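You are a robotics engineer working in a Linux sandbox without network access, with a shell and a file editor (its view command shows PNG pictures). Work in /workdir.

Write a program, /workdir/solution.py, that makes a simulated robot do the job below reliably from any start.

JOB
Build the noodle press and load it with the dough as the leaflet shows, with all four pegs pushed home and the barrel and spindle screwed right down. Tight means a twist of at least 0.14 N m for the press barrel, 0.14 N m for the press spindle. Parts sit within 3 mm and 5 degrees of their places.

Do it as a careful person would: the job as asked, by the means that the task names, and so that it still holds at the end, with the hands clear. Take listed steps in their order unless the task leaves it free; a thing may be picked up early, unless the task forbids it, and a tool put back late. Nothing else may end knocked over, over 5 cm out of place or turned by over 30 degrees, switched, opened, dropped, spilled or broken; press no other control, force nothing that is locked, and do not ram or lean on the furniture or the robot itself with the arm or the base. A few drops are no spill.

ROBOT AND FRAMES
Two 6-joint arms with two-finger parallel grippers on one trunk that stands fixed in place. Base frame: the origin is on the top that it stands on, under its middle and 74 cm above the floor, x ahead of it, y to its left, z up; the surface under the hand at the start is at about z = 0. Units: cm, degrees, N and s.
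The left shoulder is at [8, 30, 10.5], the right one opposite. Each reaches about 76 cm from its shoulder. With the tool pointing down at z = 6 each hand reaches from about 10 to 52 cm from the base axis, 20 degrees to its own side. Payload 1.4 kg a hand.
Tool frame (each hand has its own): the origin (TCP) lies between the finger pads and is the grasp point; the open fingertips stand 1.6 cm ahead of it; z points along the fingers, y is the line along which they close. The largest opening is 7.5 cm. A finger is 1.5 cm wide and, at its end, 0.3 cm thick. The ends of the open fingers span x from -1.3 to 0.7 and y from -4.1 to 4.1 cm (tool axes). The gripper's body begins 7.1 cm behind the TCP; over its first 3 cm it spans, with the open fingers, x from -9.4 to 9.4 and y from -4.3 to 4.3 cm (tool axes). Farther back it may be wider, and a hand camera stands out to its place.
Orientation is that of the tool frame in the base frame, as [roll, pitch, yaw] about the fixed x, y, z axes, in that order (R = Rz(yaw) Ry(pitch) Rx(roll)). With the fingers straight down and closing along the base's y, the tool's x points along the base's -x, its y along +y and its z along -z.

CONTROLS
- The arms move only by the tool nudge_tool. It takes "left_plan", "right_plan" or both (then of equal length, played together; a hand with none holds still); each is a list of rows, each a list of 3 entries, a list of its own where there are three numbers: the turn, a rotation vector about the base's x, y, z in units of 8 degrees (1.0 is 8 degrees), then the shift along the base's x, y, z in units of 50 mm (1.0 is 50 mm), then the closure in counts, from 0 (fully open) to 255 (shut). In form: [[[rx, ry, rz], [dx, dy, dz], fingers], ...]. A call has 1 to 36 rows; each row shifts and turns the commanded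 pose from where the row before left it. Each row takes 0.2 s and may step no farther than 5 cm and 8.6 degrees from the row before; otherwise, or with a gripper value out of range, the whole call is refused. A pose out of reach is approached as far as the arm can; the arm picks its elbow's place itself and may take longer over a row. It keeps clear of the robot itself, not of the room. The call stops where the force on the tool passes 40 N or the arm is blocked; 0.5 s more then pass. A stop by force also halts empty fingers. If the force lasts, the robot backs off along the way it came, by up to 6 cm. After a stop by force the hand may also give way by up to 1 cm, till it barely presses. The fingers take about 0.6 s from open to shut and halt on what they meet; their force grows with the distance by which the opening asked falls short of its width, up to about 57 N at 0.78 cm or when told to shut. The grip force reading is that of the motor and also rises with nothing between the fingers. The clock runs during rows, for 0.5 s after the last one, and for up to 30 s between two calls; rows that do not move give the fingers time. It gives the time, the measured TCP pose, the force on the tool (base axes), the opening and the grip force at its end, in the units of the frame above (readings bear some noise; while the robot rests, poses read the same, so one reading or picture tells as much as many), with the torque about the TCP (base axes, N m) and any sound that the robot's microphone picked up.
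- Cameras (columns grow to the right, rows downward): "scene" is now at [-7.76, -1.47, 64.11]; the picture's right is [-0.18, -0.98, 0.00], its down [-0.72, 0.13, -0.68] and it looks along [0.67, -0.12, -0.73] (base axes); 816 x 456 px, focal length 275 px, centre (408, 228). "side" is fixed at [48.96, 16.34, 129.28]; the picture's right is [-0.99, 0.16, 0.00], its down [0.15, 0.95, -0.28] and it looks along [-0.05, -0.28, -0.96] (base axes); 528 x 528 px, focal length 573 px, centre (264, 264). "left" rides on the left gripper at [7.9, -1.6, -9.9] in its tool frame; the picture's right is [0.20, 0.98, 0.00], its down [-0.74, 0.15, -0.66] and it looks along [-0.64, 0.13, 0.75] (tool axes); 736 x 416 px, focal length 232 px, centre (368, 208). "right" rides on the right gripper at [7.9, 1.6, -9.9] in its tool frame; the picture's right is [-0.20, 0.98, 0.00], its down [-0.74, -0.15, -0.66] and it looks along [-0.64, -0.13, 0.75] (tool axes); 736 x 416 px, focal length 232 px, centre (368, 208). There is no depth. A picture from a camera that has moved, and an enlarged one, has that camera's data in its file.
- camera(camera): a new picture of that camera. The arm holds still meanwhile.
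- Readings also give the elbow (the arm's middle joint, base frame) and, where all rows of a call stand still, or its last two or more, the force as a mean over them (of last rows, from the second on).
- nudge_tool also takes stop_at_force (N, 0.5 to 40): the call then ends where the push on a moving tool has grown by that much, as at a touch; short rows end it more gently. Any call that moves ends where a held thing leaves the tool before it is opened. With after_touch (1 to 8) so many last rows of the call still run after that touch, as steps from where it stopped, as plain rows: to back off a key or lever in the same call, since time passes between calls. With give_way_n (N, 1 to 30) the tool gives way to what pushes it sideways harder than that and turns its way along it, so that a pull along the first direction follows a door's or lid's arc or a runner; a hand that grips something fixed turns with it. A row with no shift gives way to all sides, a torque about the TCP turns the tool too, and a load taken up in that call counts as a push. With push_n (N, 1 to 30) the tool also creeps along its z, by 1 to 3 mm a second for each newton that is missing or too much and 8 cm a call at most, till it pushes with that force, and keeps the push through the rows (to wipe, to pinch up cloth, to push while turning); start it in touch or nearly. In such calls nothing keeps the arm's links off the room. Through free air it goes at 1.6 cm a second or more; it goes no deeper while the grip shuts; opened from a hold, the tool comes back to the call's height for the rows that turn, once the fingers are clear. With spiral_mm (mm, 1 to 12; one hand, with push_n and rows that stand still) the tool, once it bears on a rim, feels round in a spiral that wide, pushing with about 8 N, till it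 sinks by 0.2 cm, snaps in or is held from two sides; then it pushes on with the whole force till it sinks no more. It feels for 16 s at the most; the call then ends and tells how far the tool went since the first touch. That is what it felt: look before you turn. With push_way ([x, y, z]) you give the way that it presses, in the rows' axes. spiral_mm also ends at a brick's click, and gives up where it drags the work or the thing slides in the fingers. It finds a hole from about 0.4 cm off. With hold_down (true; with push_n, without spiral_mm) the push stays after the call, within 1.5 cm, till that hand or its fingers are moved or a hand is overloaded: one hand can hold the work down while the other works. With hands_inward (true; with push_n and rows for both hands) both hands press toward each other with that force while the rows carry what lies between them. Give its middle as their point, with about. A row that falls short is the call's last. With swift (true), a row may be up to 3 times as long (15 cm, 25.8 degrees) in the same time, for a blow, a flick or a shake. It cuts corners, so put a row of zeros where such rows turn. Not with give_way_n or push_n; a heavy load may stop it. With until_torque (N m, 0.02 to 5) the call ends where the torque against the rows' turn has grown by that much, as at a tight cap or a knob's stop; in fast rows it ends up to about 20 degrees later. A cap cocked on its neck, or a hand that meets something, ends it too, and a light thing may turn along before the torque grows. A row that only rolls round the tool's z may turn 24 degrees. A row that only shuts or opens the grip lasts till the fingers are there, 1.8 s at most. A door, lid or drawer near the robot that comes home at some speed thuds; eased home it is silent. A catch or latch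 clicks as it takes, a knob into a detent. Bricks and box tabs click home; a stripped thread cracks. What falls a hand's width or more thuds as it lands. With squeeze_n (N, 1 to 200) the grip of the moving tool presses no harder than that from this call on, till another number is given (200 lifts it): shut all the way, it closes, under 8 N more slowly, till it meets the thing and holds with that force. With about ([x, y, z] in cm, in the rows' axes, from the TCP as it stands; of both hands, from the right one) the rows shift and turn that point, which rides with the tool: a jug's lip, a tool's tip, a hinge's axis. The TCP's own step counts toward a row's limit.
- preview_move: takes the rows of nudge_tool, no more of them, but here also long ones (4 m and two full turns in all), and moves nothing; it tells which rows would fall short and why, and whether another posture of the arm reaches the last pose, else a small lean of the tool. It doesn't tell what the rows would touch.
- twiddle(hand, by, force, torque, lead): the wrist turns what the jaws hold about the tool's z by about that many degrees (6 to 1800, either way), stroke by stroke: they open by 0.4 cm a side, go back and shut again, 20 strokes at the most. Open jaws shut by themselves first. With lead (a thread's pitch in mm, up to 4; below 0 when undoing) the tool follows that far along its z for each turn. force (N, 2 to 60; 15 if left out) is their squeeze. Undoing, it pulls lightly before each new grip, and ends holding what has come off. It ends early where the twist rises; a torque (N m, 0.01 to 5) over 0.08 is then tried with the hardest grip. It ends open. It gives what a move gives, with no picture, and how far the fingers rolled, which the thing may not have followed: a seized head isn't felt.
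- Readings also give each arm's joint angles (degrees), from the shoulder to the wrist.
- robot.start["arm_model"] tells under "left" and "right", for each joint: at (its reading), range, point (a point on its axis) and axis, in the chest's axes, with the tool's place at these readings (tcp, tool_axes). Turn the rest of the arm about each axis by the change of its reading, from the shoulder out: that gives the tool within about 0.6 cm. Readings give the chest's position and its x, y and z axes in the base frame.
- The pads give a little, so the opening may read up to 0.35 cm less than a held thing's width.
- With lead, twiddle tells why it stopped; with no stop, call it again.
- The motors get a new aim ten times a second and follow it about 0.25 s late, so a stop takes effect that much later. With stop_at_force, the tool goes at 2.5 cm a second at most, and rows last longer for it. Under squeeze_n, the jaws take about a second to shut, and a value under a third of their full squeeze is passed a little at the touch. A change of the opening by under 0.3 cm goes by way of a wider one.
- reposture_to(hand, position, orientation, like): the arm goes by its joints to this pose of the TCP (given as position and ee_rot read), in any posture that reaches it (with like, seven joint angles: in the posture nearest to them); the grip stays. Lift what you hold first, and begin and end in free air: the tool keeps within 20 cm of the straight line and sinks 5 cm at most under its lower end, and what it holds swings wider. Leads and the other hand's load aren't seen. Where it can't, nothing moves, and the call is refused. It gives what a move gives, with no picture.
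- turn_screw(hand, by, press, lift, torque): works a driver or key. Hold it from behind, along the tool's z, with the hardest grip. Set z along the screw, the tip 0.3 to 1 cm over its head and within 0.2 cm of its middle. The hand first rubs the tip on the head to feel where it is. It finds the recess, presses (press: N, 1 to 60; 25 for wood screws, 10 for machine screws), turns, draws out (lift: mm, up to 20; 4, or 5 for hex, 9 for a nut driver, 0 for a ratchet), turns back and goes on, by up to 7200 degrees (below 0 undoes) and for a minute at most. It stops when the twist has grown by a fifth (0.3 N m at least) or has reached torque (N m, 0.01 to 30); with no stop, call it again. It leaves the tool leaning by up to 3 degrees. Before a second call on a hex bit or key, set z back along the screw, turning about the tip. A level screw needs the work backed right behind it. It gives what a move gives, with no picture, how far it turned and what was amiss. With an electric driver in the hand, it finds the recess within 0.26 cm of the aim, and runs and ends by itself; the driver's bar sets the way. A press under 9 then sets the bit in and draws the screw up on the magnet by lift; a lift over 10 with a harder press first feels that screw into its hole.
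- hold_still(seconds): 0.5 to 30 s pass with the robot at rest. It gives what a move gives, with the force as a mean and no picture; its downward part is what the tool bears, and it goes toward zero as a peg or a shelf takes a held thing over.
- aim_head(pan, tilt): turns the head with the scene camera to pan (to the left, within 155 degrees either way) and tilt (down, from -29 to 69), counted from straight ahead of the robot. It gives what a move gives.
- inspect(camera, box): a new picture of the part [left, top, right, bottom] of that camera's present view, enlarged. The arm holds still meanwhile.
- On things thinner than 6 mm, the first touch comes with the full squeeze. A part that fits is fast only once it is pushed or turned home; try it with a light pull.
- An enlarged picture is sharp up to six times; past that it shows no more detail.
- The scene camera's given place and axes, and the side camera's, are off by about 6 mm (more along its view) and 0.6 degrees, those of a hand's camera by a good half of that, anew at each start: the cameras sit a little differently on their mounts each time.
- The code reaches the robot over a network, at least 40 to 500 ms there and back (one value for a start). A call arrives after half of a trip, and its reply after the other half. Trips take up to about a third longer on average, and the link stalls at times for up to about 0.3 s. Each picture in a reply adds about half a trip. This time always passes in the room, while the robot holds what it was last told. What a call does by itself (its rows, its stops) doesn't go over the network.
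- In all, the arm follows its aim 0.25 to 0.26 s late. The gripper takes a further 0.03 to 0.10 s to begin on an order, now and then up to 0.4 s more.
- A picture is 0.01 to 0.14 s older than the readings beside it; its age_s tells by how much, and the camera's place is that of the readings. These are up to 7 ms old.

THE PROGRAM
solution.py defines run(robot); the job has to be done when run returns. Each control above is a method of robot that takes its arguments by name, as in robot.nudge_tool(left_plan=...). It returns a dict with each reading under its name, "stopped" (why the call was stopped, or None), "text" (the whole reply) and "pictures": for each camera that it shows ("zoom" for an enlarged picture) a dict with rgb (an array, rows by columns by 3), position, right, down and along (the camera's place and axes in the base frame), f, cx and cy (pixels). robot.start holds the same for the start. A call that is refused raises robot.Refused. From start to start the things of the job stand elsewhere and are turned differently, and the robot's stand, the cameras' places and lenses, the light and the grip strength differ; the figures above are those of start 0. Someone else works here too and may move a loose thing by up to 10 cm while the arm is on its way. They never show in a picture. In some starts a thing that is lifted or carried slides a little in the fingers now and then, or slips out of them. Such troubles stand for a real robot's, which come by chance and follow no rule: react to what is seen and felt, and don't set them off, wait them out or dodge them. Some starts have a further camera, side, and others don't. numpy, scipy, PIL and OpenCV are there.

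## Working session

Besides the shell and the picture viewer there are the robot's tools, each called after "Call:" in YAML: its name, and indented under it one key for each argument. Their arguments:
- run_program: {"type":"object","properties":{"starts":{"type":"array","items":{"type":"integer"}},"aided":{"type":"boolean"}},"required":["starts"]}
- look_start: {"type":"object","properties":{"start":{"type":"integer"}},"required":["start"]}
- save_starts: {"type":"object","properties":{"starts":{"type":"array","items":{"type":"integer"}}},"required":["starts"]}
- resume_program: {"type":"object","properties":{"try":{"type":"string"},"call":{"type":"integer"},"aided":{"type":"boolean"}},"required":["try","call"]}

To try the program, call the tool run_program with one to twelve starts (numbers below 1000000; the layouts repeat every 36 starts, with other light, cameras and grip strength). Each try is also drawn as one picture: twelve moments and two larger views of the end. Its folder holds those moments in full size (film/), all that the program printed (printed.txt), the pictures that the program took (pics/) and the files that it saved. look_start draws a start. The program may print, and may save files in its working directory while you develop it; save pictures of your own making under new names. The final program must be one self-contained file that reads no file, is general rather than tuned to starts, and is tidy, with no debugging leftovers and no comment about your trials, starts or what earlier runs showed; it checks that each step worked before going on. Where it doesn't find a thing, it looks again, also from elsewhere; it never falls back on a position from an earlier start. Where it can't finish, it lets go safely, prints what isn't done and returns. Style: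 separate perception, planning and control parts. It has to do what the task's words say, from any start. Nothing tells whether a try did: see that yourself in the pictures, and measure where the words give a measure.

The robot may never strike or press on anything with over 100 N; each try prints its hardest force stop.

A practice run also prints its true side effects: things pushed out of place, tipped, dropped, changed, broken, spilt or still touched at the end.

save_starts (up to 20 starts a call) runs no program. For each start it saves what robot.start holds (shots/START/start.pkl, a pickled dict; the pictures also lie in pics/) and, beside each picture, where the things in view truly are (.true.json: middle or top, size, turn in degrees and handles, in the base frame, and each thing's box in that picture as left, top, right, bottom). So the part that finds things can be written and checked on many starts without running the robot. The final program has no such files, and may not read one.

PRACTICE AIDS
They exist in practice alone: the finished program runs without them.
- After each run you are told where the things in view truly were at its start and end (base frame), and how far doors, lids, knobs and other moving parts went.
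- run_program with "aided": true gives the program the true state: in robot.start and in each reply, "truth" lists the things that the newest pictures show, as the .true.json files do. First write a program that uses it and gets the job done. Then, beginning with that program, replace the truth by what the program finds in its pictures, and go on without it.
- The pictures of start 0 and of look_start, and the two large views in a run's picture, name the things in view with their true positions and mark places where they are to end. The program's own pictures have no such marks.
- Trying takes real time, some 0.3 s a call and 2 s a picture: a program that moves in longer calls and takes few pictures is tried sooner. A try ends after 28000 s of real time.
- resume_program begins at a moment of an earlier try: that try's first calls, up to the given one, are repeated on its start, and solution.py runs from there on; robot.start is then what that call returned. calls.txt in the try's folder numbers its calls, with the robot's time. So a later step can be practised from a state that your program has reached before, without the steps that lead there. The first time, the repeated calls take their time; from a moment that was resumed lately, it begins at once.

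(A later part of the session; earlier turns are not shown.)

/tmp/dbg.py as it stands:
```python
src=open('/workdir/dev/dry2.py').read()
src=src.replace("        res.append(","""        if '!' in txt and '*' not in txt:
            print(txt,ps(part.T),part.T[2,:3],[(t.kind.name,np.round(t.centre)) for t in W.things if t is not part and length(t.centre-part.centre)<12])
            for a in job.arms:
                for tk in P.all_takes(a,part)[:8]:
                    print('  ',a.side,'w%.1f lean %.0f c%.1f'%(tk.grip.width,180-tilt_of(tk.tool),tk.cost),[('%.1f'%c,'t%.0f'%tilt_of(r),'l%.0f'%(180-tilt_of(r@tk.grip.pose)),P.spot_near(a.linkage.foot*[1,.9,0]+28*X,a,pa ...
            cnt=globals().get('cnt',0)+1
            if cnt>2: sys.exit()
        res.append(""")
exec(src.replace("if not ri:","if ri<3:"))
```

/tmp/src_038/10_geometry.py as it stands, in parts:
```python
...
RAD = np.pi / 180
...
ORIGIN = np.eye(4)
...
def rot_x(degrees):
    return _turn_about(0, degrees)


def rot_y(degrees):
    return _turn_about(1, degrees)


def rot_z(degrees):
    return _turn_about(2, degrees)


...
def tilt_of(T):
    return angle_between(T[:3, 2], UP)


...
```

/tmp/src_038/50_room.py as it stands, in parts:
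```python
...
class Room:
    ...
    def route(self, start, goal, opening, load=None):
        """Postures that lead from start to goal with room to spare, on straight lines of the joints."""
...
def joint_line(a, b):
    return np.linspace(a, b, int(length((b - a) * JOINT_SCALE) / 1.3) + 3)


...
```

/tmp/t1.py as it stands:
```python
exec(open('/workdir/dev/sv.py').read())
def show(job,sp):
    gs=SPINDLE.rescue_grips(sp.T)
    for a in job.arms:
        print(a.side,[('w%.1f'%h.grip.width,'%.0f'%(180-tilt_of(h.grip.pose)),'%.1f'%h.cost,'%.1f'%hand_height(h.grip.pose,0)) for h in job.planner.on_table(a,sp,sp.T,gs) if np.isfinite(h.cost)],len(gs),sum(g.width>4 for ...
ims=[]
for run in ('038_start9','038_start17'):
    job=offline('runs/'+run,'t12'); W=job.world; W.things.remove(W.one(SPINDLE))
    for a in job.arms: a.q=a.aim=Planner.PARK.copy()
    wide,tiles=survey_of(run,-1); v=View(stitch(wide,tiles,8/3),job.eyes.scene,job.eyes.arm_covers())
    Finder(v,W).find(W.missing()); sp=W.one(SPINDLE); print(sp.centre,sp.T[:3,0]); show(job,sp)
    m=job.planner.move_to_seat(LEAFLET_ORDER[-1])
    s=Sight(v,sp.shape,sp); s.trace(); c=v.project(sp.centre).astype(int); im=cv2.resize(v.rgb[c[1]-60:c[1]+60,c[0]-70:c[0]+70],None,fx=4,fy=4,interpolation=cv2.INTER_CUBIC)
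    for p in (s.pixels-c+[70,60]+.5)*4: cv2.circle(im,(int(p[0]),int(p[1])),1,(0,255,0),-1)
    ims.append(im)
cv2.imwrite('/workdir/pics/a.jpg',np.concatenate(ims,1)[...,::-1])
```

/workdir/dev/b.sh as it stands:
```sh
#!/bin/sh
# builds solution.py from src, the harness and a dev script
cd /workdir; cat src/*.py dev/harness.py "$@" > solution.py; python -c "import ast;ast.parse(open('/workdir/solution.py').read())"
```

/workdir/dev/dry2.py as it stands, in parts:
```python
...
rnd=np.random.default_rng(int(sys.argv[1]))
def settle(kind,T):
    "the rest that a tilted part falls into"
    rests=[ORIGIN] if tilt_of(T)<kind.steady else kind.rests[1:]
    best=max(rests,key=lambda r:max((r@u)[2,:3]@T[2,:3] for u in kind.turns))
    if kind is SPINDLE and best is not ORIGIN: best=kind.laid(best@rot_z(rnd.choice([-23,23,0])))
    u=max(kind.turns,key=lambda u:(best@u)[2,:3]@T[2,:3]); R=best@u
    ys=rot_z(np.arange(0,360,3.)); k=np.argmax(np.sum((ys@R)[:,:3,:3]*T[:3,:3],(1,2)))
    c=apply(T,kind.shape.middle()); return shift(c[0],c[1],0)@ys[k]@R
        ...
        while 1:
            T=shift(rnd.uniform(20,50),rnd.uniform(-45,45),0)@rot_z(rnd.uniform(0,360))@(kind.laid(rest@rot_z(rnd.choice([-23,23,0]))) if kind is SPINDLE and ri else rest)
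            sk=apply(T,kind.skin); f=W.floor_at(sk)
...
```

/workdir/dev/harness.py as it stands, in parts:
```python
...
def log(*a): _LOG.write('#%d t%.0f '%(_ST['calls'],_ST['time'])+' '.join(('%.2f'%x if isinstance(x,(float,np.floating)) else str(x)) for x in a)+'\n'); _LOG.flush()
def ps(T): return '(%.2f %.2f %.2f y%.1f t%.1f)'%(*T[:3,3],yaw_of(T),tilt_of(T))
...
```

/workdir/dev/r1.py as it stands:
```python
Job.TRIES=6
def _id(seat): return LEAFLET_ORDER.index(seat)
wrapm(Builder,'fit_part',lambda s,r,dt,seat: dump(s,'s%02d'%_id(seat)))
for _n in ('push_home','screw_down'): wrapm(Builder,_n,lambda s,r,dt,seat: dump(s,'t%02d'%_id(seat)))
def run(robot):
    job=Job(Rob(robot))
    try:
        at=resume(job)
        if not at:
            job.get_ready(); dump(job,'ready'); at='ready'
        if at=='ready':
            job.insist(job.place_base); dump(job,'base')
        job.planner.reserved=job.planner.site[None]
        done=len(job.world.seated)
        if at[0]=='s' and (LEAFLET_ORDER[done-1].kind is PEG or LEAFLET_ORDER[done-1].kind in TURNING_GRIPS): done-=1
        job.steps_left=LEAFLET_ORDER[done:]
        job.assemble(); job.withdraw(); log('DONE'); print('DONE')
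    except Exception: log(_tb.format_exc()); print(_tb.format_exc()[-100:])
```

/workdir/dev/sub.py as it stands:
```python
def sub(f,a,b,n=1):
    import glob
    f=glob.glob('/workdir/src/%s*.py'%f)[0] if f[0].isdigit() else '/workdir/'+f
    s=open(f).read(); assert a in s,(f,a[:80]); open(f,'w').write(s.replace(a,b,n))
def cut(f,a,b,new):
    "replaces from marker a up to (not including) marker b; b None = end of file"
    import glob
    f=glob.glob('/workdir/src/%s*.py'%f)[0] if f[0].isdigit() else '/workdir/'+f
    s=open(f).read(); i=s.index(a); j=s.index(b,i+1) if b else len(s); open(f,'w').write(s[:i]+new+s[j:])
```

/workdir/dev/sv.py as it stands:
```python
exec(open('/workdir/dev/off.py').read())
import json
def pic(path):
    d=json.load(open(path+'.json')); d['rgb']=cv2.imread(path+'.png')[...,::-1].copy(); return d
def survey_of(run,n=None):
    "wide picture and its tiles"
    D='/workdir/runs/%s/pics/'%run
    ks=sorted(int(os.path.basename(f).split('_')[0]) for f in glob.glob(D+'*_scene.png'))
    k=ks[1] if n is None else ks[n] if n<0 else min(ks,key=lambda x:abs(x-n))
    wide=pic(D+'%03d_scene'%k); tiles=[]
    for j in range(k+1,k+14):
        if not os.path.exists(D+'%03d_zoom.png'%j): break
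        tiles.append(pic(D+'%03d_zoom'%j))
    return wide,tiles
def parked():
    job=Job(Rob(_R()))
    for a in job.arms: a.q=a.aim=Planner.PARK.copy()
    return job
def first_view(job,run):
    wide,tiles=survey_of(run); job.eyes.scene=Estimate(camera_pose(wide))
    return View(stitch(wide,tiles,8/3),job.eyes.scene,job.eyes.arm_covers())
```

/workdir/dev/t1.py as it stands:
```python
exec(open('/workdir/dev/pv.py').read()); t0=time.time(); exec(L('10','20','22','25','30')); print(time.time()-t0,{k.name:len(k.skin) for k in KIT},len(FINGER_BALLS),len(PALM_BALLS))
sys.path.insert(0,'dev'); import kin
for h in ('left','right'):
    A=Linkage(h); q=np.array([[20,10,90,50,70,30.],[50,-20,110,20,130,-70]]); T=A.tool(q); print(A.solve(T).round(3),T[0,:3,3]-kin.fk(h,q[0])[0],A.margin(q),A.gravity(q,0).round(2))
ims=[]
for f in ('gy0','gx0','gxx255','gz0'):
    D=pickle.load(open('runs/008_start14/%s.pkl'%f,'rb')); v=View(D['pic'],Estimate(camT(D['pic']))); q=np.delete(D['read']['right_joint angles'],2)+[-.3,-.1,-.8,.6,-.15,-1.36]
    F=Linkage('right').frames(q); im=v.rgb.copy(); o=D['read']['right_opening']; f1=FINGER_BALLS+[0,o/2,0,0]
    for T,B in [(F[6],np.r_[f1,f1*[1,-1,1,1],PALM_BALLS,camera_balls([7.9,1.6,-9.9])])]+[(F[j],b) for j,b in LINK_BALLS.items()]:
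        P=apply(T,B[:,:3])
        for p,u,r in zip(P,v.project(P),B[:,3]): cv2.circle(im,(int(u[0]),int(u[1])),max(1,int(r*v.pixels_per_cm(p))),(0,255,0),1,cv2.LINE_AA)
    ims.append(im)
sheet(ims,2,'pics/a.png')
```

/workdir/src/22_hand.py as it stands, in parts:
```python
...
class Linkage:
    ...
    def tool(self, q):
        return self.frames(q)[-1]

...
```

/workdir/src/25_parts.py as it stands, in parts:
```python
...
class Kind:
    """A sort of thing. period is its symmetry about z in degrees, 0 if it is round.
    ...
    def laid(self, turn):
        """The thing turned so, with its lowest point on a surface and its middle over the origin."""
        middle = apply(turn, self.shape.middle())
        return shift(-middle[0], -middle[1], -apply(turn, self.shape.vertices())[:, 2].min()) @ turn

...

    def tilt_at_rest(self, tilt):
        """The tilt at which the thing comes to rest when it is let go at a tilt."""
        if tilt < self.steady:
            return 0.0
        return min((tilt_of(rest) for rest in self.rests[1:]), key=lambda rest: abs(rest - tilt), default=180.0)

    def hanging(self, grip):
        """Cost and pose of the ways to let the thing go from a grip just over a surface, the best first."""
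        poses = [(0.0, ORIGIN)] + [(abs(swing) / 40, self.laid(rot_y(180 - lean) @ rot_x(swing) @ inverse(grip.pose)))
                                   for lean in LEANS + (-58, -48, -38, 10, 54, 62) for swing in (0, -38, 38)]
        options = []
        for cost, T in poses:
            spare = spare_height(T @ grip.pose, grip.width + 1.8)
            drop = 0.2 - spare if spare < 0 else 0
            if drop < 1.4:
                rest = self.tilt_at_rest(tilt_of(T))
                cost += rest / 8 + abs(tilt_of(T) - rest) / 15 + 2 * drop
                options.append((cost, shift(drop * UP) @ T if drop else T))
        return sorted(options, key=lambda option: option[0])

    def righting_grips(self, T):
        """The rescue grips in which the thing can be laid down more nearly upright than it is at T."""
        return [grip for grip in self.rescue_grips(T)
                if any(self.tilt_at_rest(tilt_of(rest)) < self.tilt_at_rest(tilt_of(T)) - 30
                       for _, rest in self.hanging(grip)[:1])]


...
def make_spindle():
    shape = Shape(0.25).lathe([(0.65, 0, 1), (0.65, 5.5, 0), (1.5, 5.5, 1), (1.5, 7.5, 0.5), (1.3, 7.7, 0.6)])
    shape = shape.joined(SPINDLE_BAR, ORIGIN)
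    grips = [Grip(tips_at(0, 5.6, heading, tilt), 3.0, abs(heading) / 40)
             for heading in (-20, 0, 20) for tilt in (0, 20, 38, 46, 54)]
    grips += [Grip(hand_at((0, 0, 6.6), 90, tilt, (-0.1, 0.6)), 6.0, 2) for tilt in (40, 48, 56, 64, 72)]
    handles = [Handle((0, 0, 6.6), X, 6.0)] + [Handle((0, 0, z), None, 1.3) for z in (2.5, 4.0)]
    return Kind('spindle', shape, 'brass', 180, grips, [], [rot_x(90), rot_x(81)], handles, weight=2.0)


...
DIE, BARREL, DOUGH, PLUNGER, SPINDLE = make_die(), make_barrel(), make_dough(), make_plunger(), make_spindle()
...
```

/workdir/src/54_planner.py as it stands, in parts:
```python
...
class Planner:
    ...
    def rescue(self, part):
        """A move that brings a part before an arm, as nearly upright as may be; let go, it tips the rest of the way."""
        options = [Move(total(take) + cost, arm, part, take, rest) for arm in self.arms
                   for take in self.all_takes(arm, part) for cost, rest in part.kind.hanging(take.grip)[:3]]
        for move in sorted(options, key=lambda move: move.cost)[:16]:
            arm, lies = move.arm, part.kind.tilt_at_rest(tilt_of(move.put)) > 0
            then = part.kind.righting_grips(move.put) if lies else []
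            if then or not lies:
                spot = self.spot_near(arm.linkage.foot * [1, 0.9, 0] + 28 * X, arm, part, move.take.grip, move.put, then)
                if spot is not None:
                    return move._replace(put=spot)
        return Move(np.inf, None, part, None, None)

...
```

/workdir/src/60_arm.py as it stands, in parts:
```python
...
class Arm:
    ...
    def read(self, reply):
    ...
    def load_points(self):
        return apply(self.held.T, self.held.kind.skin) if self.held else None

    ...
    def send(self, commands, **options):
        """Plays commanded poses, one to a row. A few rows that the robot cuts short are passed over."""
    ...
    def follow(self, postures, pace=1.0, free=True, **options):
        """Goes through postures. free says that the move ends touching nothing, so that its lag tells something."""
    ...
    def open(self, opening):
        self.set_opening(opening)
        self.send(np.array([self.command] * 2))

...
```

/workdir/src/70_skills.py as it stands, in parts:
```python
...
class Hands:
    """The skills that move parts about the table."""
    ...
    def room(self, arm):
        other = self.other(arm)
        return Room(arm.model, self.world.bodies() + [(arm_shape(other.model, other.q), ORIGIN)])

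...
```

```bash
cd /workdir; export OMP_NUM_THREADS=1; python - <<'E'
exec(open('/workdir/dev/sub.py').read())
cut('25','    def tilt_at_rest','    def hanging','''    def falls_to(self, T):
        """The tilt at which the thing comes to rest when it is let go at T, and how far it tips on the way."""
        rests = self.rests[:1] if tilt_of(T) < self.steady else self.rests[1:] or [rot_y(180)]
        cosine, tilt = max((np.max((rest @ self.turns)[:, 2, :3] @ T[2, :3]), tilt_of(rest)) for rest in rests)
        return tilt, np.arccos(min(cosine, 1)) / RAD

''')
sub('25','''                rest = self.tilt_at_rest(tilt_of(T))
                cost += rest / 8 + abs(tilt_of(T) - rest) / 15 + 2 * drop
''','''                cost += np.dot(self.falls_to(T), (1 / 8, 1 / 15)) + 2 * drop
''')
sub('25','''                if any(self.tilt_at_rest(tilt_of(rest)) < self.tilt_at_rest(tilt_of(T)) - 30
                       for _, rest in self.hanging(grip)[:1])]''','''                if any(self.falls_to(rest)[0] < self.falls_to(T)[0] - 30 for _, rest in self.hanging(grip)[:1])]''')
sub('54','part.kind.tilt_at_rest(tilt_of(move.put)) > 0','part.kind.falls_to(move.put)[0] > 0')
sub('25',"    return Kind('spindle', shape, 'brass', 180, grips, [], [rot_x(90), rot_x(81)], handles","    falls = [rot_x(tilt) @ rot_z(roll) for tilt, roll in ((81, -25), (81, 0), (81, 25), (90, -22), (90, 22))]\n    return Kind('spindle', shape, 'brass', 180, grips, [], falls, handles")
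sub('dev/dry2.py',"    if kind is SPINDLE and best is not ORIGIN: best=kind.laid(best@rot_z(rnd.choice([-23,23,0])))\n","")
sub('dev/dry2.py',"(kind.laid(rest@rot_z(rnd.choice([-23,23,0]))) if kind is SPINDLE and ri else rest)","rest")
E
(timeout 560 python dev/dry2.py 3 6 spindle plunger dough beam barrel post > /tmp/d1.txt 2>&1; python /tmp/t1.py >> /tmp/d1.txt) &  timeout 560 python dev/dry2.py 2 8 peg > /tmp/d2.txt 2>&1; wait; cat /tmp/d1.txt /tmp/d2.txt | cut -c1-250
```

```text
spindle 1 t81 L.L R.L L.L L.L R.L R.L
spindle 2 t81 R.L L L81L L L R
spindle 3 t81 R81R.L L.R R.L R81R.L L.R L.R
spindle 4 t90 R.L L.L R.L L.R L.R L80L.R
spindle 5 t90 R.L L.R R.L R.L R80R.L L.R
plunger 1 t105 L33L L105R21R R23R L105R21R L31L !STUCK(43,-19 g0.7)
dough 1 t90 R6R L90L16L L6L L32L L6L R6R
beam 1 t90 L52L.R L52L.R L52L.R L53L.R L53L.R L52L.R
barrel 1 t90 R.L L8L R28R L L.L R
post 1 t90 L.L R.R L.L R.R L.*!STUCK(13,-4 g3.0) L.L
#606 t0   FOUND [('spindle', '(39.06 -21.05 1.13 y89.1 t77.2)')] cpu 6.0
[ 42.8  -20.73   1.98] [ 0.02  0.91 -0.41]
left [] 31 12
peg 1 t90 *!STUCK(22,-21 g3.0) L26R R26R.L L90L16R R26R.L R90R26R R16R.L R16R
peg 2 t90 L16L R26L R90R32R.R L90L16L R26R.R L32L *!STUCK(50,-5 g3.0) R90R32R.R
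peg 3 t180 L96L16L.L R106R16L R106R16R.R L108L26L.L R106R16L L98L26L.L L106L16R L98L16L
peg 4 t162 !STUCK(29,-36 g2.6) R116R16R.L L116L16L.L R162!STUCK(34,-28 g3.0) *!STUCK(37,41 g2.9) !STUCK(49,-21 g3.0) !STUCK(29,14 g3.0) L162!STUCK(34,38 g3.0)
peg 5 t90 L26L R16R.R R36R.L R16R.R R26R.L L16L L26R.L R90R16R.RTraceback (most recent call last):
  File "/tmp/t1.py", line 11, in <module>
    Finder(v,W).find(W.missing()); sp=W.one(SPINDLE); print(sp.centre,sp.T[:3,0]); show(job,sp)
                                                                                   ~~~~^^^^^^^^
  File "/tmp/t1.py", line 5, in show
    print(a.side,[('w%.1f'%h.grip.width,'%.0f'%(180-tilt_of(h.grip.pose)),'%.1f'%h.cost,'%.1f'%hand_height(h.grip.pose,0)) for h in job.planner.on_table(a,sp,sp.T,gs) if np.isfinite(h.cost)],len(gs),sum(g.width>4 for g in gs))
                                                                                               ^^^^^^^^^^^
NameError: name 'hand_height' is not defined. Did you mean: 'spare_height'?
```

```bash
cd /workdir; export OMP_NUM_THREADS=1; sed -i 's/ri<3/ri!=4/; s/\[:8\]:/[:30]:/' /tmp/dbg.py; timeout 300 python /tmp/dbg.py 2 8 peg 2>&1 | cut -c1-200 | head -40
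```

```text
!STUCK(36,-25 g0.9) (35.89 -25.39 1.93 y36.3 t162.0) [-0.31  0.   -0.95] [('die', array([ 33., -32.,   1.])), ('fittings tray', array([ 37., -18.,   2.]))]
   right w1.5 lean 36 c2.3 [('15.5', 't118', 'l38', True), ('15.5', 't118', 'l38', True), ('15.6', 't101', 'l41', True)]
!STUCK(41,-4 g3.0) (41.27 -4.08 1.43 y-36.8 t162.0) [-0.31  0.   -0.95] []
   right w1.5 lean 18 c1.9 [('14.2', 't134', 'l46', True), ('16.1', 't126', 'l54', True), ('16.5', 't123', 'l57', True)]
   right w0.9 lean 18 c3.8 [('13.7', 't126', 'l54', True), ('14.2', 't134', 'l46', True), ('15.1', 't123', 'l57', True)]
peg 4 t162 *!STUCK(22,-20 g3.0) R104R36R.R R116R26R.L L114L16L.R R116R16R.L R114R16R !STUCK(36,-25 g0.9) !STUCK(41,-4 g3.0)
```

```bash
cd /workdir; export OMP_NUM_THREADS=1; python - <<'E'
exec(open('/workdir/dev/sub.py').read())
sub('54',"part.kind.falls_to(move.put)[0] > 0","part.kind.falls_to(move.put)[0] > max(tilt_of(part.T) - 30, 0)")
sub('54',"key=lambda move: move.cost)[:16]:","key=lambda move: move.cost)[:24]:")
sub('54',"for cost, rest in part.kind.hanging(take.grip)[:3]]","for cost, rest in part.kind.hanging(take.grip)[:4]]")
E
sed -i 's/hand_height/spare_height/' /tmp/t1.py; (python /tmp/t1.py > /tmp/d1.txt 2>&1; timeout 500 python dev/dry.py 0 5 9 17 21 >> /tmp/d1.txt 2>&1) &  timeout 560 python dev/dry2.py 2 8 peg > /tmp/d2.txt 2>&1; wait; cat /tmp/d1.txt /tmp/d2.txt | cut -c1-250
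```

```text
#606 t0   FOUND [('spindle', '(39.06 -21.05 1.13 y89.1 t77.2)')] cpu 5.9
[ 42.8  -20.73   1.98] [ 0.02  0.91 -0.41]
left [] 31 12
right [('w5.8', '77', '1.3', '-1.6'), ('w5.8', '97', '0.0', '-5.5'), ('w5.8', '113', '0.0', '-7.8'), ('w5.8', '123', '0.0', '-8.7'), ('w1.3', '97', '0.0', '-9.5'), ('w1.3', '113', '0.0', '-12.0'), ('w1.3', '123', '0.2', '-13.0'), ('w1.3', '123', '0.2
#606 t0  PLAN right spindle (39.06 -21.05 1.13 y89.1 t77.2) cost 10.9 grip 20 w5.8 tool tilt 36 head -1 put (35.02 -28.11 1.13 y-170.0 t77.2) cpu 1.0
#594 t0   FOUND [('spindle', '(44.55 -62.55 1.88 y177.1 t86.8)')] cpu 5.8
[ 44.64 -58.7    2.09] [-0.88  0.05 -0.46]
left [] 45 12
right [('w1.3', '67', '2.5', '-4.4'), ('w1.3', '51', '2.1', '-1.8'), ('w1.3', '41', '2.3', '-0.1'), ('w1.3', '67', '2.3', '-4.4'), ('w1.3', '51', '0.9', '-1.6'), ('w1.3', '41', '0.6', '0.2'), ('w1.3', '67', '1.4', '-2.9')] 45 12
#594 t0  PLAN right spindle (44.55 -62.55 1.88 y177.1 t86.8) cost 5.1 grip 20 w1.3 tool tilt 46 head -91 put (41.00 -52.50 0.50 y140.0 t0.0) cpu 0.9
0  (33.50 -9.00 0.00 y77.3 cpu11 baser3 postL1 postL1 bowlR1 bedR1 pegR5R3p1 pegR6L3p0 dieR1 barrR0t45/4 dougR1 plunR1 beamR4 pegR2p1 pegR5L1p0 spinR0t90/2 cpu 18
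5  (33.50 10.00 0.00 y104.0 cpu10 basel0 postL1 postL1 bowlR1 bedL1 pegR4p0 pegL4p1 dieL1 barrR0t45/4 dougR2 plunL1 beamL1 pegR1p0 pegR4L1p1 spinR1t90/2 cpu 14
9  (33.50 5.00 0.00 y97.2 cpu12 basel0 postL1 postL1 bowlR1 bedL1 pegR6R3p0 pegL5p1 dieR1 barrR0t45/4 dougR2 plunL1 beamL1 pegR3R1p0 pegR4L1p1 spinR1t90/2 cpu 19
17  (36.50 -11.00 0.00 y76.1 cpu8 baser2 postL1 postL1 bowlL1 bedR1 pegR3p1 pegR6L3p0 dieR1 barrR0t45/4 dougR1 plunR0 beamL4R2 pegR1p1 pegR3L1p0 spinR1t90/2 cpu 13
21  (36.50 4.00 0.00 y105.2 cpu12 off:plunger basel0 postL1 postL1 bowlL1 bedL1 pegR5p0 pegL3p0 dieR1 barrR0t45/4 dougR1 plunR1 beamL1 pegR3R1p0 pegR4L1p0 spinR1t90/2 cpu 21
peg 1 t90 *!STUCK(22,-21 g3.0) L26R R26R.L L90L16R R26R.L R90R26R R16R.L R16R
peg 2 t90 L16L R26L R90R32R.R L90L16L R26R.R L32L *!STUCK(50,-5 g3.0) R90R32R.R
peg 3 t180 L96L16L.L R106R16L R106R16R.R L126L26L.L R106R16L L98L26L.L L106L16R L98L16L
peg 4 t162 !STUCK(29,-36 g2.6) R116R16R.L L116L16L.L R118R26R.L *!STUCK(37,41 g2.9) R126R16R L126L16L.L L118L26L.R
peg 5 t90 L26L R16R.R R36R.L R16R.R R26R.L L16L L26R.L R90R16R.R
```

```bash
cd /workdir; export OMP_NUM_THREADS=1; cat > dev/inject.py <<'E'
DROPS={17:['peg','peg'],18:['plunger','dough'],13:['post','barrel'],0:['spindle','peg','die'],1:['beam','bed','bowl'],2:['post','plunger','spindle'],4:['peg','peg','peg'],7:['barrel','dough','spindle'],8:['beam','die','post']}
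_START=int(_os.getcwd().split('_start')[-1].split('_')[0]); _DROP=list(DROPS.get(_START,[])); _RND=np.random.default_rng(_START+1); _LASTD=[None]
_go0=Hands.go
def _go(self,arm,goal,opening=None):
    if arm.held and arm.held.kind.name in _DROP and _LASTD[0]!=len(self.steps_left):
        _DROP.remove(arm.held.kind.name); _LASTD[0]=len(self.steps_left)
        way=self.room(arm).route(arm.aim,goal,arm.opening,arm.load_points())
        fine=np.concatenate([joint_line(a,b) for a,b in zip(way,way[1:])]); k=int(_RND.uniform(.1,.85)*len(fine))+1
        arm.follow(fine[1:k+1],.7); log('INJECT drop',arm.held.kind.name,ps(arm.tool@arm.held.T))
        f=int(255*(1-min(arm.opening+1.2,7.5)/7.5)); z=[[0,0,0],[0,0,0]]
        self.robot.nudge_tool(**{arm.side+'_plan':[z+[f]]*4})
        arm.follow(fine[k:k+4] if k+1<len(fine) else fine[-1:],.7); arm.send(np.array([arm.command]*4))
    _go0(self,arm,goal,opening)
Hands.go=_go
E
sed -i 's/Job.TRIES=6/Job.TRIES=7/' dev/r1.py; dev/b.sh dev/inject.py dev/r1.py
```

```text
(no output)
```

Call:
run_program:
  starts: [17,9,18,13,0,1,2,4,7,8]

```text
start 17: the program ran to its end; ended at 1144 s after 624 calls; force stops 0; side effects: none; picture: runs/039_start17/film.png
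truly, at the start (base frame, cm): press base middle [58.5, -12.7, 1.6], turned 15.0 degrees; press post middle [48.6, 27.6, 13.3], turned -72.0 degrees; press post middle [51.4, 19.0, 13.3], turned -72.0 degrees; steel bowl middle [22.7, -9.1, 2.2], turned -145.0 degrees; press bed middle [41.0, 20.4, 1.8], turned -72.0 degrees; noodle die middle [43.5, -43.2, 1.3], turned 116.0 degrees; rice dough middle [34.2, -58.2, 1.9], turned 151.0 degrees; press plunger middle [51.0, -50.9, 2.9], turned -85.0 degrees; press beam middle [32.4, 17.6, 1.5], turned -72.0 degrees; press peg middle [28.7, -47.8, 1.4], turned -90.0 degrees; press peg middle [39.5, -68.3, 0.9], turned 73.0 degrees; press peg middle [23.7, -47.8, 1.4], turned -90.0 degrees; press peg middle [14.5, -58.2, 0.9], turned -4.0 degrees; press barrel middle [34.0, -46.3, 3.6], turned -156.0 degrees; press spindle middle [43.4, -59.2, 2.1], turned 176.0 degrees; frame tray middle [39.6, 19.9, 1.4], turned -72.0 degrees
truly, at the end (base frame, cm): press base middle [37.6, -10.7, 1.6], turned 77.0 degrees; press post middle [39.4, -2.9, 13.4], turned -104.0 degrees; press post middle [35.7, -18.5, 13.4], turned -103.0 degrees; steel bowl middle [37.5, -10.6, 5.0], turned -147.0 degrees; press bed middle [37.6, -10.7, 10.1], turned -104.0 degrees; noodle die middle [37.5, -10.7, 11.6], turned 130.0 degrees; rice dough middle [37.4, -10.6, 13.7], turned 163.0 degrees; press plunger middle [37.5, -10.7, 17.5], turned -92.0 degrees; press beam middle [37.5, -10.7, 22.4], turned -104.0 degrees; press peg middle [35.6, -18.5, 24.3], turned 76.0 degrees; press peg middle [39.5, -2.7, 11.5], turned -106.0 degrees; press peg middle [37.7, -5.2, 24.0], turned 169.0 degrees; press peg middle [35.6, -18.5, 11.5], turned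 76.0 degrees; press barrel middle [37.6, -10.7, 13.7], turned 166.0 degrees; press spindle middle [43.4, -59.3, 2.1], turned 176.0 degrees; fittings tray middle [37.2, -47.5, 1.6], turned -90.0 degrees
t
    raise Stuck(str(trouble))
<run_path>.Stuck: no arm can take the peg and bring it to its place

start 9: the program ran to its end; ended at 1607 s after 740 calls; force stops 0; side effects: none; picture: runs/039_start9/film.png
truly, at the start (base frame, cm): press base middle [40.0, 15.5, 1.6], turned 43.0 degrees; press post middle [51.6, 47.4, 13.3], turned -105.0 degrees; press post middle [49.3, 38.7, 13.3], turned -105.0 degrees; steel bowl middle [48.0, -14.6, 2.7], turned -4.0 degrees; press bed middle [41.3, 45.6, 1.8], turned -105.0 degrees; noodle die middle [34.5, -31.6, 1.3], turned 176.0 degrees; rice dough middle [40.7, -33.2, 1.9], turned -52.0 degrees; press plunger middle [17.7, -32.2, 2.4], turned -143.0 degrees; press beam middle [32.6, 47.9, 1.5], turned -105.0 degrees; press peg middle [28.7, -22.8, 1.4], turned -90.0 degrees; press peg middle [28.7, -33.0, 1.4], turned -168.0 degrees; press peg middle [10.9, -13.6, 0.9], turned 23.0 degrees; press peg middle [22.8, -24.3, 1.4], turned -156.0 degrees; press barrel middle [35.7, -22.5, 3.6], turned -90.0 degrees; press spindle middle [43.8, -24.7, 4.4], turned 86.0 degrees; fittings tray middle [37.2, -22.5, 1.6], turned -90.0 degrees
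truly, at the end (base frame, cm): press base middle [34.1, 4.9, 1.6], turned 87.0 degrees; press post middle [34.5, 12.9, 13.4], turned -94.0 degrees; press post middle [33.7, -3.0, 13.4], turned -93.0 degrees; steel bowl middle [34.1, 4.9, 5.0], turned 24.0 degrees; press bed middle [34.1, 4.9, 10.1], turned -93.0 degrees; noodle die middle [34.1, 5.0, 11.6], turned 134.0 degrees; rice dough middle [33.9, 4.9, 13.7], turned -5.0 degrees; press plunger middle [34.2, 4.9, 17.5], turned -50.0 degrees; press beam middle [34.1, 4.9, 22.4], turned 87.0 degrees; press peg middle [34.5, 13.0, 11.5], turned -94.0 degrees; press peg middle [34.5, 13.1, 24.3], turned -89.0 degrees; press peg middle [33.7, -3.1, 11.5], turned 88.0 degrees; press peg middle [33.7, -3.1, 24.3], turned 84.0 degrees; press barrel middle [34.1, 4.9, 13.7], turned -171.0 degrees; press spindle middle [34.1, 4.9, 24.2], turned 85.0 degrees; frame tray middle [39.8, 46.0, 1.4], turned -105.0 degrees
DONE

start 18: the program ran to its end; ended at 1520 s after 822 calls; force stops 0; side effects: none; picture: runs/039_start18/film.png
truly, at the start (base frame, cm): press base middle [40.2, 3.6, 1.6], turned 176.0 degrees; press post middle [47.2, 37.3, 13.3], turned -104.0 degrees; press post middle [45.1, 28.6, 13.3], turned -104.0 degrees; steel bowl middle [41.7, -27.0, 2.7], turned -90.0 degrees; press bed middle [36.9, 35.2, 1.8], turned -104.0 degrees; noodle die middle [10.5, 10.5, 0.8], turned 122.0 degrees; rice dough middle [34.2, -53.4, 1.4], turned -120.0 degrees; press plunger middle [14.2, -8.5, 2.4], turned -179.0 degrees; press beam middle [28.2, 37.3, 1.5], turned -104.0 degrees; press peg middle [22.3, -35.4, 1.4], turned -156.0 degrees; press peg middle [25.2, -50.2, 0.9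], turned 115.0 degrees; press peg middle [21.4, -40.8, 1.4], turned 46.0 degrees; press peg middle [13.3, -43.5, 0.9], turned 50.0 degrees; press barrel middle [29.1, -31.6, 3.6], turned 12.0 degrees; press spindle middle [40.7, -43.1, 4.4], turned -119.0 degrees; frame tray middle [35.5, 35.6, 1.4], turned -104.0 degrees
truly, at the end (base frame, cm): press base middle [34.0, -4.3, 1.6], turned -98.0 degrees; press post middle [35.1, 3.6, 13.4], turned -98.0 degrees; press post middle [32.9, -12.2, 13.4], turned -98.0 degrees; steel bowl middle [34.0, -4.3, 5.0], turned -51.0 degrees; press bed middle [34.0, -4.2, 10.1], turned -98.0 degrees; noodle die middle [34.0, -4.3, 11.6], turned 9.0 degrees; rice dough middle [34.2, -4.4, 13.7], turned 42.0 degrees; press plunger middle [34.0, -4.2, 17.5], turned -70.0 degrees; press beam middle [34.0, -4.2, 22.4], turned 82.0 degrees; press peg middle [35.1, 3.7, 24.3], turned -98.0 degrees; press peg middle [35.1, 3.8, 11.5], turned -98.0 degrees; press peg middle [32.9, -12.2, 24.3], turned 82.0 degrees; press peg middle [32.9, -12.3, 11.5], turned 82.0 degrees; press barrel middle [34.0, -4.2, 13.7], turned -58.0 degrees; press spindle middle [34.0, -4.2, 24.2], turned -95.0 degrees; fittings tray middle [32.2, -32.5, 1.6], turned -90.0 degrees
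DONE

start 13: the program ran to its end; ended at 211 s after 139 calls; force stops 0; side effects: none; picture: runs/039_start13/film.png
truly, at the start (base frame, cm): press base middle [35.8, -9.7, 1.6], turned 164.0 degrees; press post middle [47.5, 25.6, 13.3], turned -91.0 degrees; press post middle [47.4, 16.6, 13.3], turned -91.0 degrees; steel bowl middle [27.1, -27.3, 2.2], turned -56.0 degrees; press bed middle [38.0, 21.2, 1.8], turned -91.0 degrees; noodle die middle [45.5, -23.5, 0.8], turned 179.0 degrees; rice dough middle [34.2, -65.4, 1.4], turned 11.0 degrees; press plunger middle [44.2, -30.7, 2.4], turned 179.0 degrees; press beam middle [29.0, 21.3, 1.5], turned -91.0 degrees; press peg middle [29.7, -51.3, 1.4], turned 34.0 degrees; press peg middle [29.9, -58.1, 1.4], turned 145.0 degrees; press peg middle [10.1, -44.9, 0.9], turned -37.0 degrees; press peg middle [15.0, -63.8, 0.9], turned 121.0 degrees; press barrel middle [35.7, -47.5, 3.6], turned -90.0 degrees; press spindle middle [48.6, -66.9, 3.9], turned 114.0 degrees; frame tray middle [36.5, 21.2, 1.4], turned -91.0 degrees
truly, at the end (base frame, cm): press base middle [36.5, -6.2, 1.6], turned 82.0 degrees; press post middle [35.3, -14.1, 13.4], turned -98.0 degrees; press post middle [55.0, -2.9, 0.8], turned -56.0 degrees; steel bowl middle [27.1, -27.3, 2.2], turned -56.0 degrees; press bed middle [38.0, 21.2, 1.8], turned -91.0 degrees; noodle die middle [45.5, -23.5, 0.8], turned 179.0 degrees; rice dough middle [34.2, -65.4, 1.4], turned 11.0 degrees; press plunger middle [44.2, -30.7, 2.4], turned 179.0 degrees; press beam middle [29.0, 21.3, 1.5], turned -91.0 degrees; press peg middle [29.7, -51.3, 1.4], turned 34.0 degrees; press peg middle [29.9, -58.1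, 1.4], turned 145.0 degrees; press peg middle [10.1, -44.9, 0.9], turned -37.0 degrees; press peg middle [15.0, -63.8, 0.9], turned 121.0 degrees; press barrel middle [35.7, -47.5, 3.6], turned -90.0 degrees; press spindle middle [48.6, -66.9, 3.9], turned 114.0 degrees; fittings tray middle [37.2, -47.5, 1.6], turned -90.0 degrees

    raise Stuck(str(trouble))
<run_path>.Stuck: no arm can take the post and bring it to its place

start 0: the program ran to its end; ended at 1430 s after 786 calls; force stops 0; side effects: none; picture: runs/039_start0/film.png
truly, at the start (base frame, cm): press base middle [55.2, -8.8, 1.6], turned 91.0 degrees; press post middle [48.8, 22.8, 13.3], turned -94.0 degrees; press post middle [48.2, 13.8, 13.3], turned -94.0 degrees; steel bowl middle [46.7, -42.0, 2.7], turned -90.0 degrees; press bed middle [39.0, 19.0, 1.8], turned -94.0 degrees; noodle die middle [47.9, -24.3, 0.8], turned 87.0 degrees; rice dough middle [33.8, -54.2, 1.9], turned 6.0 degrees; press plunger middle [24.0, -25.1, 2.4], turned -163.0 degrees; press beam middle [31.8, 18.9, 1.5], turned -92.0 degrees; press peg middle [28.2, -43.5, 1.4], turned 52.0 degrees; press peg middle [24.2, -50.4, 1.4], turned 31.0 degrees; press peg middle [14.5, -35.8, 0.9], turned 85.0 degrees; press peg middle [12.8, -56.0, 0.9], turned 31.0 degrees; press barrel middle [37.9, -44.9, 3.6], turned -89.0 degrees; press spindle middle [47.7, -65.7, 3.9], turned -16.0 degrees; frame tray middle [37.5, 19.1, 1.4], turned -94.0 degrees
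truly, at the end (base frame, cm): press base middle [36.7, -8.0, 1.6], turned 80.0 degrees; press post middle [38.1, -0.1, 13.4], turned -100.0 degrees; press post middle [35.4, -15.9, 13.4], turned -100.0 degrees; steel bowl middle [36.8, -8.0, 5.0], turned -2.0 degrees; press bed middle [36.7, -8.0, 10.1], turned -100.0 degrees; noodle die middle [36.7, -7.9, 11.6], turned 68.0 degrees; rice dough middle [36.7, -8.1, 13.7], turned -2.0 degrees; press plunger middle [36.7, -7.8, 17.5], turned 106.0 degrees; press beam middle [36.7, -8.0, 22.4], turned -100.0 degrees; press peg middle [35.3, -15.9, 11.5], turned 80.0 degrees; press peg middle [35.4, -15.9, 24.3], turned 80.0 degrees; press peg middle [38.2, -0.1, 24.3], turned -100.0 degrees; press peg middle [38.2, 0.0, 11.5], turned -100.0 degrees; press barrel middle [36.7, -8.0, 13.7], turned -25.0 degrees; press spindle middle [54.9, -58.3, 1.8], turned 22.0 degrees; fittings tray middle [37.0, -47.5, 1.6], turned -90.0 degrees
  raise Stuck(str(trouble))
<run_path>.Stuck: no arm can take the spindle and bring it to its place

start 1: the program ran to its end; ended at 2997 s after 1189 calls; force stops 0; side effects: none; picture: runs/039_start1/film.png
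truly, at the start (base frame, cm): press base middle [17.2, 13.3, 1.6], turned 174.0 degrees; press post middle [53.9, 57.1, 13.3], turned -88.0 degrees; press post middle [54.2, 48.1, 13.3], turned -88.0 degrees; steel bowl middle [52.0, 23.6, 2.2], turned 31.0 degrees; press bed middle [44.6, 52.3, 1.8], turned -88.0 degrees; noodle die middle [46.7, -37.9, 0.8], turned -79.0 degrees; rice dough middle [32.9, -24.2, 1.9], turned 102.0 degrees; press plunger middle [47.0, -11.1, 2.9], turned -157.0 degrees; press beam middle [31.9, 51.5, 1.5], turned -78.0 degrees; press peg middle [28.7, -17.8, 1.4], turned -90.0 degrees; press peg middle [28.7, -23.7, 1.4], turned 90.0 degrees; press peg middle [12.3, -10.3, 0.9], turned -156.0 degrees; press peg middle [10.2, -16.3, 0.9], turned 82.0 degrees; press barrel middle [37.3, -16.2, 3.6], turned -178.0 degrees; press spindle middle [44.7, -25.9, 4.4], turned -94.0 degrees; fittings tray middle [37.2, -17.5, 1.6], turned -90.0 degrees
truly, at the end (base frame, cm): press base middle [37.6, 18.6, 1.6], turned 109.0 degrees; press post middle [40.2, 11.1, 13.4], turned -71.0 degrees; press post middle [35.1, 26.2, 13.4], turned -71.0 degrees; steel bowl middle [37.6, 18.7, 5.0], turned -71.0 degrees; press bed middle [37.6, 18.7, 10.1], turned -71.0 degrees; noodle die middle [37.7, 18.7, 11.5], turned 6.0 degrees; rice dough middle [37.8, 18.8, 13.7], turned 53.0 degrees; press plunger middle [37.8, 18.7, 17.5], turned -111.0 degrees; press beam middle [37.6, 18.6, 22.4], turned -71.0 degrees; press peg middle [35.1, 26.5, 11.5], turned -71.0 degrees; press peg middle [40.3, 11.0, 11.5], turned 110.0 degrees; press peg middle [40.3, 10.9, 24.3], turned 108.0 degrees; press peg middle [35.0, 26.4, 24.3], turned -71.0 degrees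; press barrel middle [37.6, 18.7, 13.7], turned 116.0 degrees; press spindle middle [37.5, 18.7, 23.7], turned -123.0 degrees; red napkin middle [23.2, -65.8, 1.7], its own corners [[16.4, -57.9, 0.1], [16.1, -73.2, 0.1], [29.9, -70.7, 0.1], [28.1, -56.9, 0.3]], 28% lying open
78, in insist
    raise Stuck(str(trouble))
<run_path>.Stuck: the spindle is not seen on its thread

start 2: the program ran to its end; ended at 1390 s after 747 calls; force stops 0; side effects: none; picture: runs/039_start2/film.png
truly, at the start (base frame, cm): press base middle [38.5, -13.6, 1.6], turned -93.0 degrees; press post middle [48.6, 24.2, 13.3], turned -91.0 degrees; press post middle [48.5, 15.2, 13.3], turned -91.0 degrees; steel bowl middle [47.7, -39.9, 2.7], turned 93.0 degrees; press bed middle [53.5, -3.7, 1.3], turned -111.0 degrees; noodle die middle [24.7, -18.6, 0.8], turned 81.0 degrees; rice dough middle [35.7, -56.0, 1.9], turned -90.0 degrees; press plunger middle [20.1, -27.3, 2.4], turned -151.0 degrees; press beam middle [33.6, 19.1, 1.5], turned -46.0 degrees; press peg middle [28.7, -47.8, 1.4], turned -90.0 degrees; press peg middle [32.0, -67.1, 0.9], turned 41.0 degrees; press peg middle [18.3, -53.2, 0.9], turned 116.0 degrees; press peg middle [2.8, -50.1, 0.9], turned -172.0 degrees; press barrel middle [37.4, -49.9, 3.6], turned 71.0 degrees; press spindle middle [40.6, -66.2, 3.9], turned 36.0 degrees; frame tray middle [37.5, 19.8, 1.4], turned -91.0 degrees
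truly, at the end (base frame, cm): press base middle [38.9, -16.1, 1.6], turned -102.0 degrees; press post middle [37.2, -24.0, 13.4], turned -103.0 degrees; press post middle [40.7, -8.3, 13.4], turned 77.0 degrees; steel bowl middle [38.9, -16.2, 5.0], turned 100.0 degrees; press bed middle [38.9, -16.2, 10.1], turned 77.0 degrees; noodle die middle [38.9, -16.2, 11.6], turned 114.0 degrees; rice dough middle [38.9, -16.0, 13.7], turned -5.0 degrees; press plunger middle [38.8, -16.2, 17.5], turned -103.0 degrees; press beam middle [38.9, -16.1, 22.4], turned -103.0 degrees; press peg middle [37.1, -24.1, 11.5], turned 78.0 degrees; press peg middle [37.2, -24.0, 24.3], turned 77.0 degrees; press peg middle [40.8, -8.3, 24.3], turned -103.0 degrees; press peg middle [40.8, -8.3, 11.5], turned -103.0 degrees; press barrel middle [38.9, -16.2, 13.7], turned 45.0 degrees; press spindle middle [42.2, -22.9, 6.7], turned 73.0 degrees; fittings tray middle [37.2, -47.5, 1.6], turned -90.0 degrees
  raise Stuck(str(trouble))
<run_path>.Stuck: no arm can take the spindle and bring it to its place

start 4: the program ran to its end; ended at 732 s after 370 calls; force stops 0; side effects: none; picture: runs/039_start4/film.png
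truly, at the start (base frame, cm): press base middle [53.3, 17.3, 1.6], turned -162.0 degrees; press post middle [48.8, 48.6, 13.3], turned -92.0 degrees; press post middle [48.6, 39.6, 13.3], turned -92.0 degrees; steel bowl middle [24.0, 1.1, 2.2], turned -81.0 degrees; press bed middle [26.7, 20.9, 1.3], turned 180.0 degrees; noodle die middle [8.6, -7.6, 0.8], turned 124.0 degrees; rice dough middle [29.4, -43.2, 1.4], turned -40.0 degrees; press plunger middle [41.4, -40.4, 2.4], turned -23.0 degrees; press beam middle [25.3, 45.3, 1.5], turned 81.0 degrees; press peg middle [25.6, -22.6, 1.4], turned 88.0 degrees; press peg middle [25.1, -29.7, 1.4], turned -65.0 degrees; press peg middle [23.7, -16.9, 1.4], turned 31.0 degrees; press peg middle [5.2, -16.1, 0.9], turned -92.0 degrees; press barrel middle [30.7, -22.5, 3.6], turned -90.0 degrees; press spindle middle [41.7, -27.1, 4.4], turned -136.0 degrees; fittings tray middle [32.2, -22.5, 1.6], turned -90.0 degrees
truly, at the end (base frame, cm): press base middle [32.8, 5.4, 1.6], turned -83.0 degrees; press post middle [31.9, 13.3, 13.4], turned -84.0 degrees; press post middle [33.7, -2.5, 13.4], turned -83.0 degrees; steel bowl middle [32.8, 5.4, 5.0], turned -110.0 degrees; press bed middle [32.7, 5.4, 10.1], turned -84.0 degrees; noodle die middle [8.6, -7.6, 0.8], turned 124.0 degrees; rice dough middle [29.4, -43.2, 1.4], turned -40.0 degrees; press plunger middle [41.4, -40.4, 2.4], turned -23.0 degrees; press beam middle [25.3, 45.3, 1.5], turned 81.0 degrees; press peg middle [33.7, -2.6, 11.5], turned 97.0 degrees; press peg middle [31.1, 16.4, 11.1], turned -85.0 degrees; press peg middle [21.5, -18.5, 1.4], turned 24.0 degrees; press peg middle [5.2, -16.1, 0.9], turned -92.0 degrees; press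 barrel middle [30.7, -22.5, 3.6], turned -90.0 degrees; press spindle middle [41.7, -27.1, 4.4], turned -136.0 degrees; frame tray middle [37.7, 44.4, 1.4], turned -92.0 degrees
t
    raise Stuck(str(trouble))
<run_path>.Stuck: no arm can take the peg and bring it to its place

start 7: the program ran to its end; ended at 1613 s after 812 calls; force stops 0; side effects: none; picture: runs/039_start7/film.png
truly, at the start (base frame, cm): press base middle [33.9, 15.8, 1.6], turned 89.0 degrees; press post middle [48.9, 63.2, 13.3], turned -85.0 degrees; press post middle [49.7, 54.2, 13.3], turned -85.0 degrees; steel bowl middle [41.7, -7.0, 2.7], turned -90.0 degrees; press bed middle [39.8, 58.0, 1.8], turned -85.0 degrees; noodle die middle [28.9, -27.5, 0.8], turned -33.0 degrees; rice dough middle [30.7, -21.0, 1.9], turned -90.0 degrees; press plunger middle [45.4, 16.7, 2.4], turned 103.0 degrees; press beam middle [32.3, 33.7, 1.0], turned -4.0 degrees; press peg middle [26.5, -4.3, 1.4], turned 33.0 degrees; press peg middle [23.7, -18.7, 1.4], turned 90.0 degrees; press peg middle [19.9, -7.2, 1.4], turned 171.0 degrees; press peg middle [18.1, -21.0, 1.4], turned 128.0 degrees; press barrel middle [37.3, -16.4, 3.6], turned 168.0 degrees; press spindle middle [41.7, -26.2, 3.9], turned 133.0 degrees; fittings tray middle [32.2, -12.5, 1.6], turned -90.0 degrees
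truly, at the end (base frame, cm): press base middle [36.3, 14.4, 1.6], turned 110.0 degrees; press post middle [39.0, 6.8, 13.4], turned -71.0 degrees; press post middle [33.7, 22.0, 13.4], turned -71.0 degrees; steel bowl middle [36.3, 14.4, 5.0], turned -80.0 degrees; press bed middle [36.3, 14.4, 10.1], turned -71.0 degrees; noodle die middle [36.3, 14.4, 11.6], turned 67.0 degrees; rice dough middle [32.6, -31.6, 1.7], turned -128.0 degrees; press plunger middle [54.3, 24.6, 2.4], turned 147.0 degrees; press beam middle [32.3, 33.7, 1.0], turned -4.0 degrees; press peg middle [39.0, 6.8, 11.5], turned 109.0 degrees; press peg middle [33.7, 22.1, 11.5], turned -70.0 degrees; press peg middle [19.9, -7.2, 1.4], turned 171.0 degrees; press peg middle [18.1, -21.0, 1.4], turned 128.0 degrees; press barrel middle [36.3, 14.4, 13.7], turned -124.0 degrees; press spindle middle [41.7, -26.2, 3.9], turned 133.0 degrees; fittings tray middle [32.2, -12.5, 1.6], turned -90.0 degrees
 line 3178, in insist
    raise Stuck(str(trouble))
<run_path>.Stuck: the dough is not where it was

start 8: the program ran to its end; ended at 1042 s after 608 calls; force stops 0; side effects: np beam was dropped, not set down; np die was dropped, not set down; np post1 was dropped, not set down; picture: runs/039_start8/film.png
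truly, at the start (base frame, cm): press base middle [45.4, 24.8, 1.6], turned -140.0 degrees; press post middle [48.7, 56.5, 13.3], turned -97.0 degrees; press post middle [47.6, 47.5, 13.3], turned -97.0 degrees; steel bowl middle [23.3, 11.7, 2.2], turned 127.0 degrees; press bed middle [38.8, 53.2, 1.8], turned -97.0 degrees; noodle die middle [39.2, -4.5, 1.3], turned 57.0 degrees; rice dough middle [30.7, -21.0, 1.9], turned -90.0 degrees; press plunger middle [36.7, 6.4, 2.4], turned -148.0 degrees; press beam middle [27.6, 54.4, 1.5], turned 82.0 degrees; press peg middle [24.3, -18.1, 1.4], turned -17.0 degrees; press peg middle [31.3, -32.5, 0.9], turned -39.0 degrees; press peg middle [18.7, -12.8, 1.4], turned -90.0 degrees; press peg middle [23.6, -32.3, 0.9], turned -113.0 degrees; press barrel middle [30.7, -12.5, 3.6], turned -90.0 degrees; press spindle middle [39.9, -21.6, 4.4], turned -40.0 degrees; fittings tray middle [32.2, -12.5, 1.6], turned -90.0 degrees
truly, at the end (base frame, cm): press base middle [37.4, 15.5, 1.6], turned -72.0 degrees; press post middle [39.8, 7.9, 13.4], turned -72.0 degrees; press post middle [34.9, 23.2, 13.4], turned 107.0 degrees; steel bowl middle [37.3, 15.5, 5.0], turned 140.0 degrees; press bed middle [37.3, 15.6, 10.1], turned -72.0 degrees; noodle die middle [37.3, 15.6, 11.6], turned 66.0 degrees; rice dough middle [37.1, 15.5, 13.7], turned -14.0 degrees; press plunger middle [37.3, 15.6, 17.5], turned -108.0 degrees; press beam middle [43.6, 36.3, 1.0], turned -12.0 degrees; press peg middle [39.8, 7.9, 11.5], turned 107.0 degrees; press peg middle [31.3, -32.5, 0.9], turned -39.0 degrees; press peg middle [34.9, 23.3, 11.5], turned -72.0 degrees; press peg middle [23.6, -32.3, 0.9], turned -113.0 degrees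; press barrel middle [37.3, 15.6, 13.7], turned -10.0 degrees; press spindle middle [39.9, -21.7, 4.4], turned -40.0 degrees; frame tray middle [37.3, 53.4, 1.4], turned -97.0 degrees

    raise Stuck(str(trouble))
<run_path>.Stuck: no arm can take the beam and bring it to its place
```

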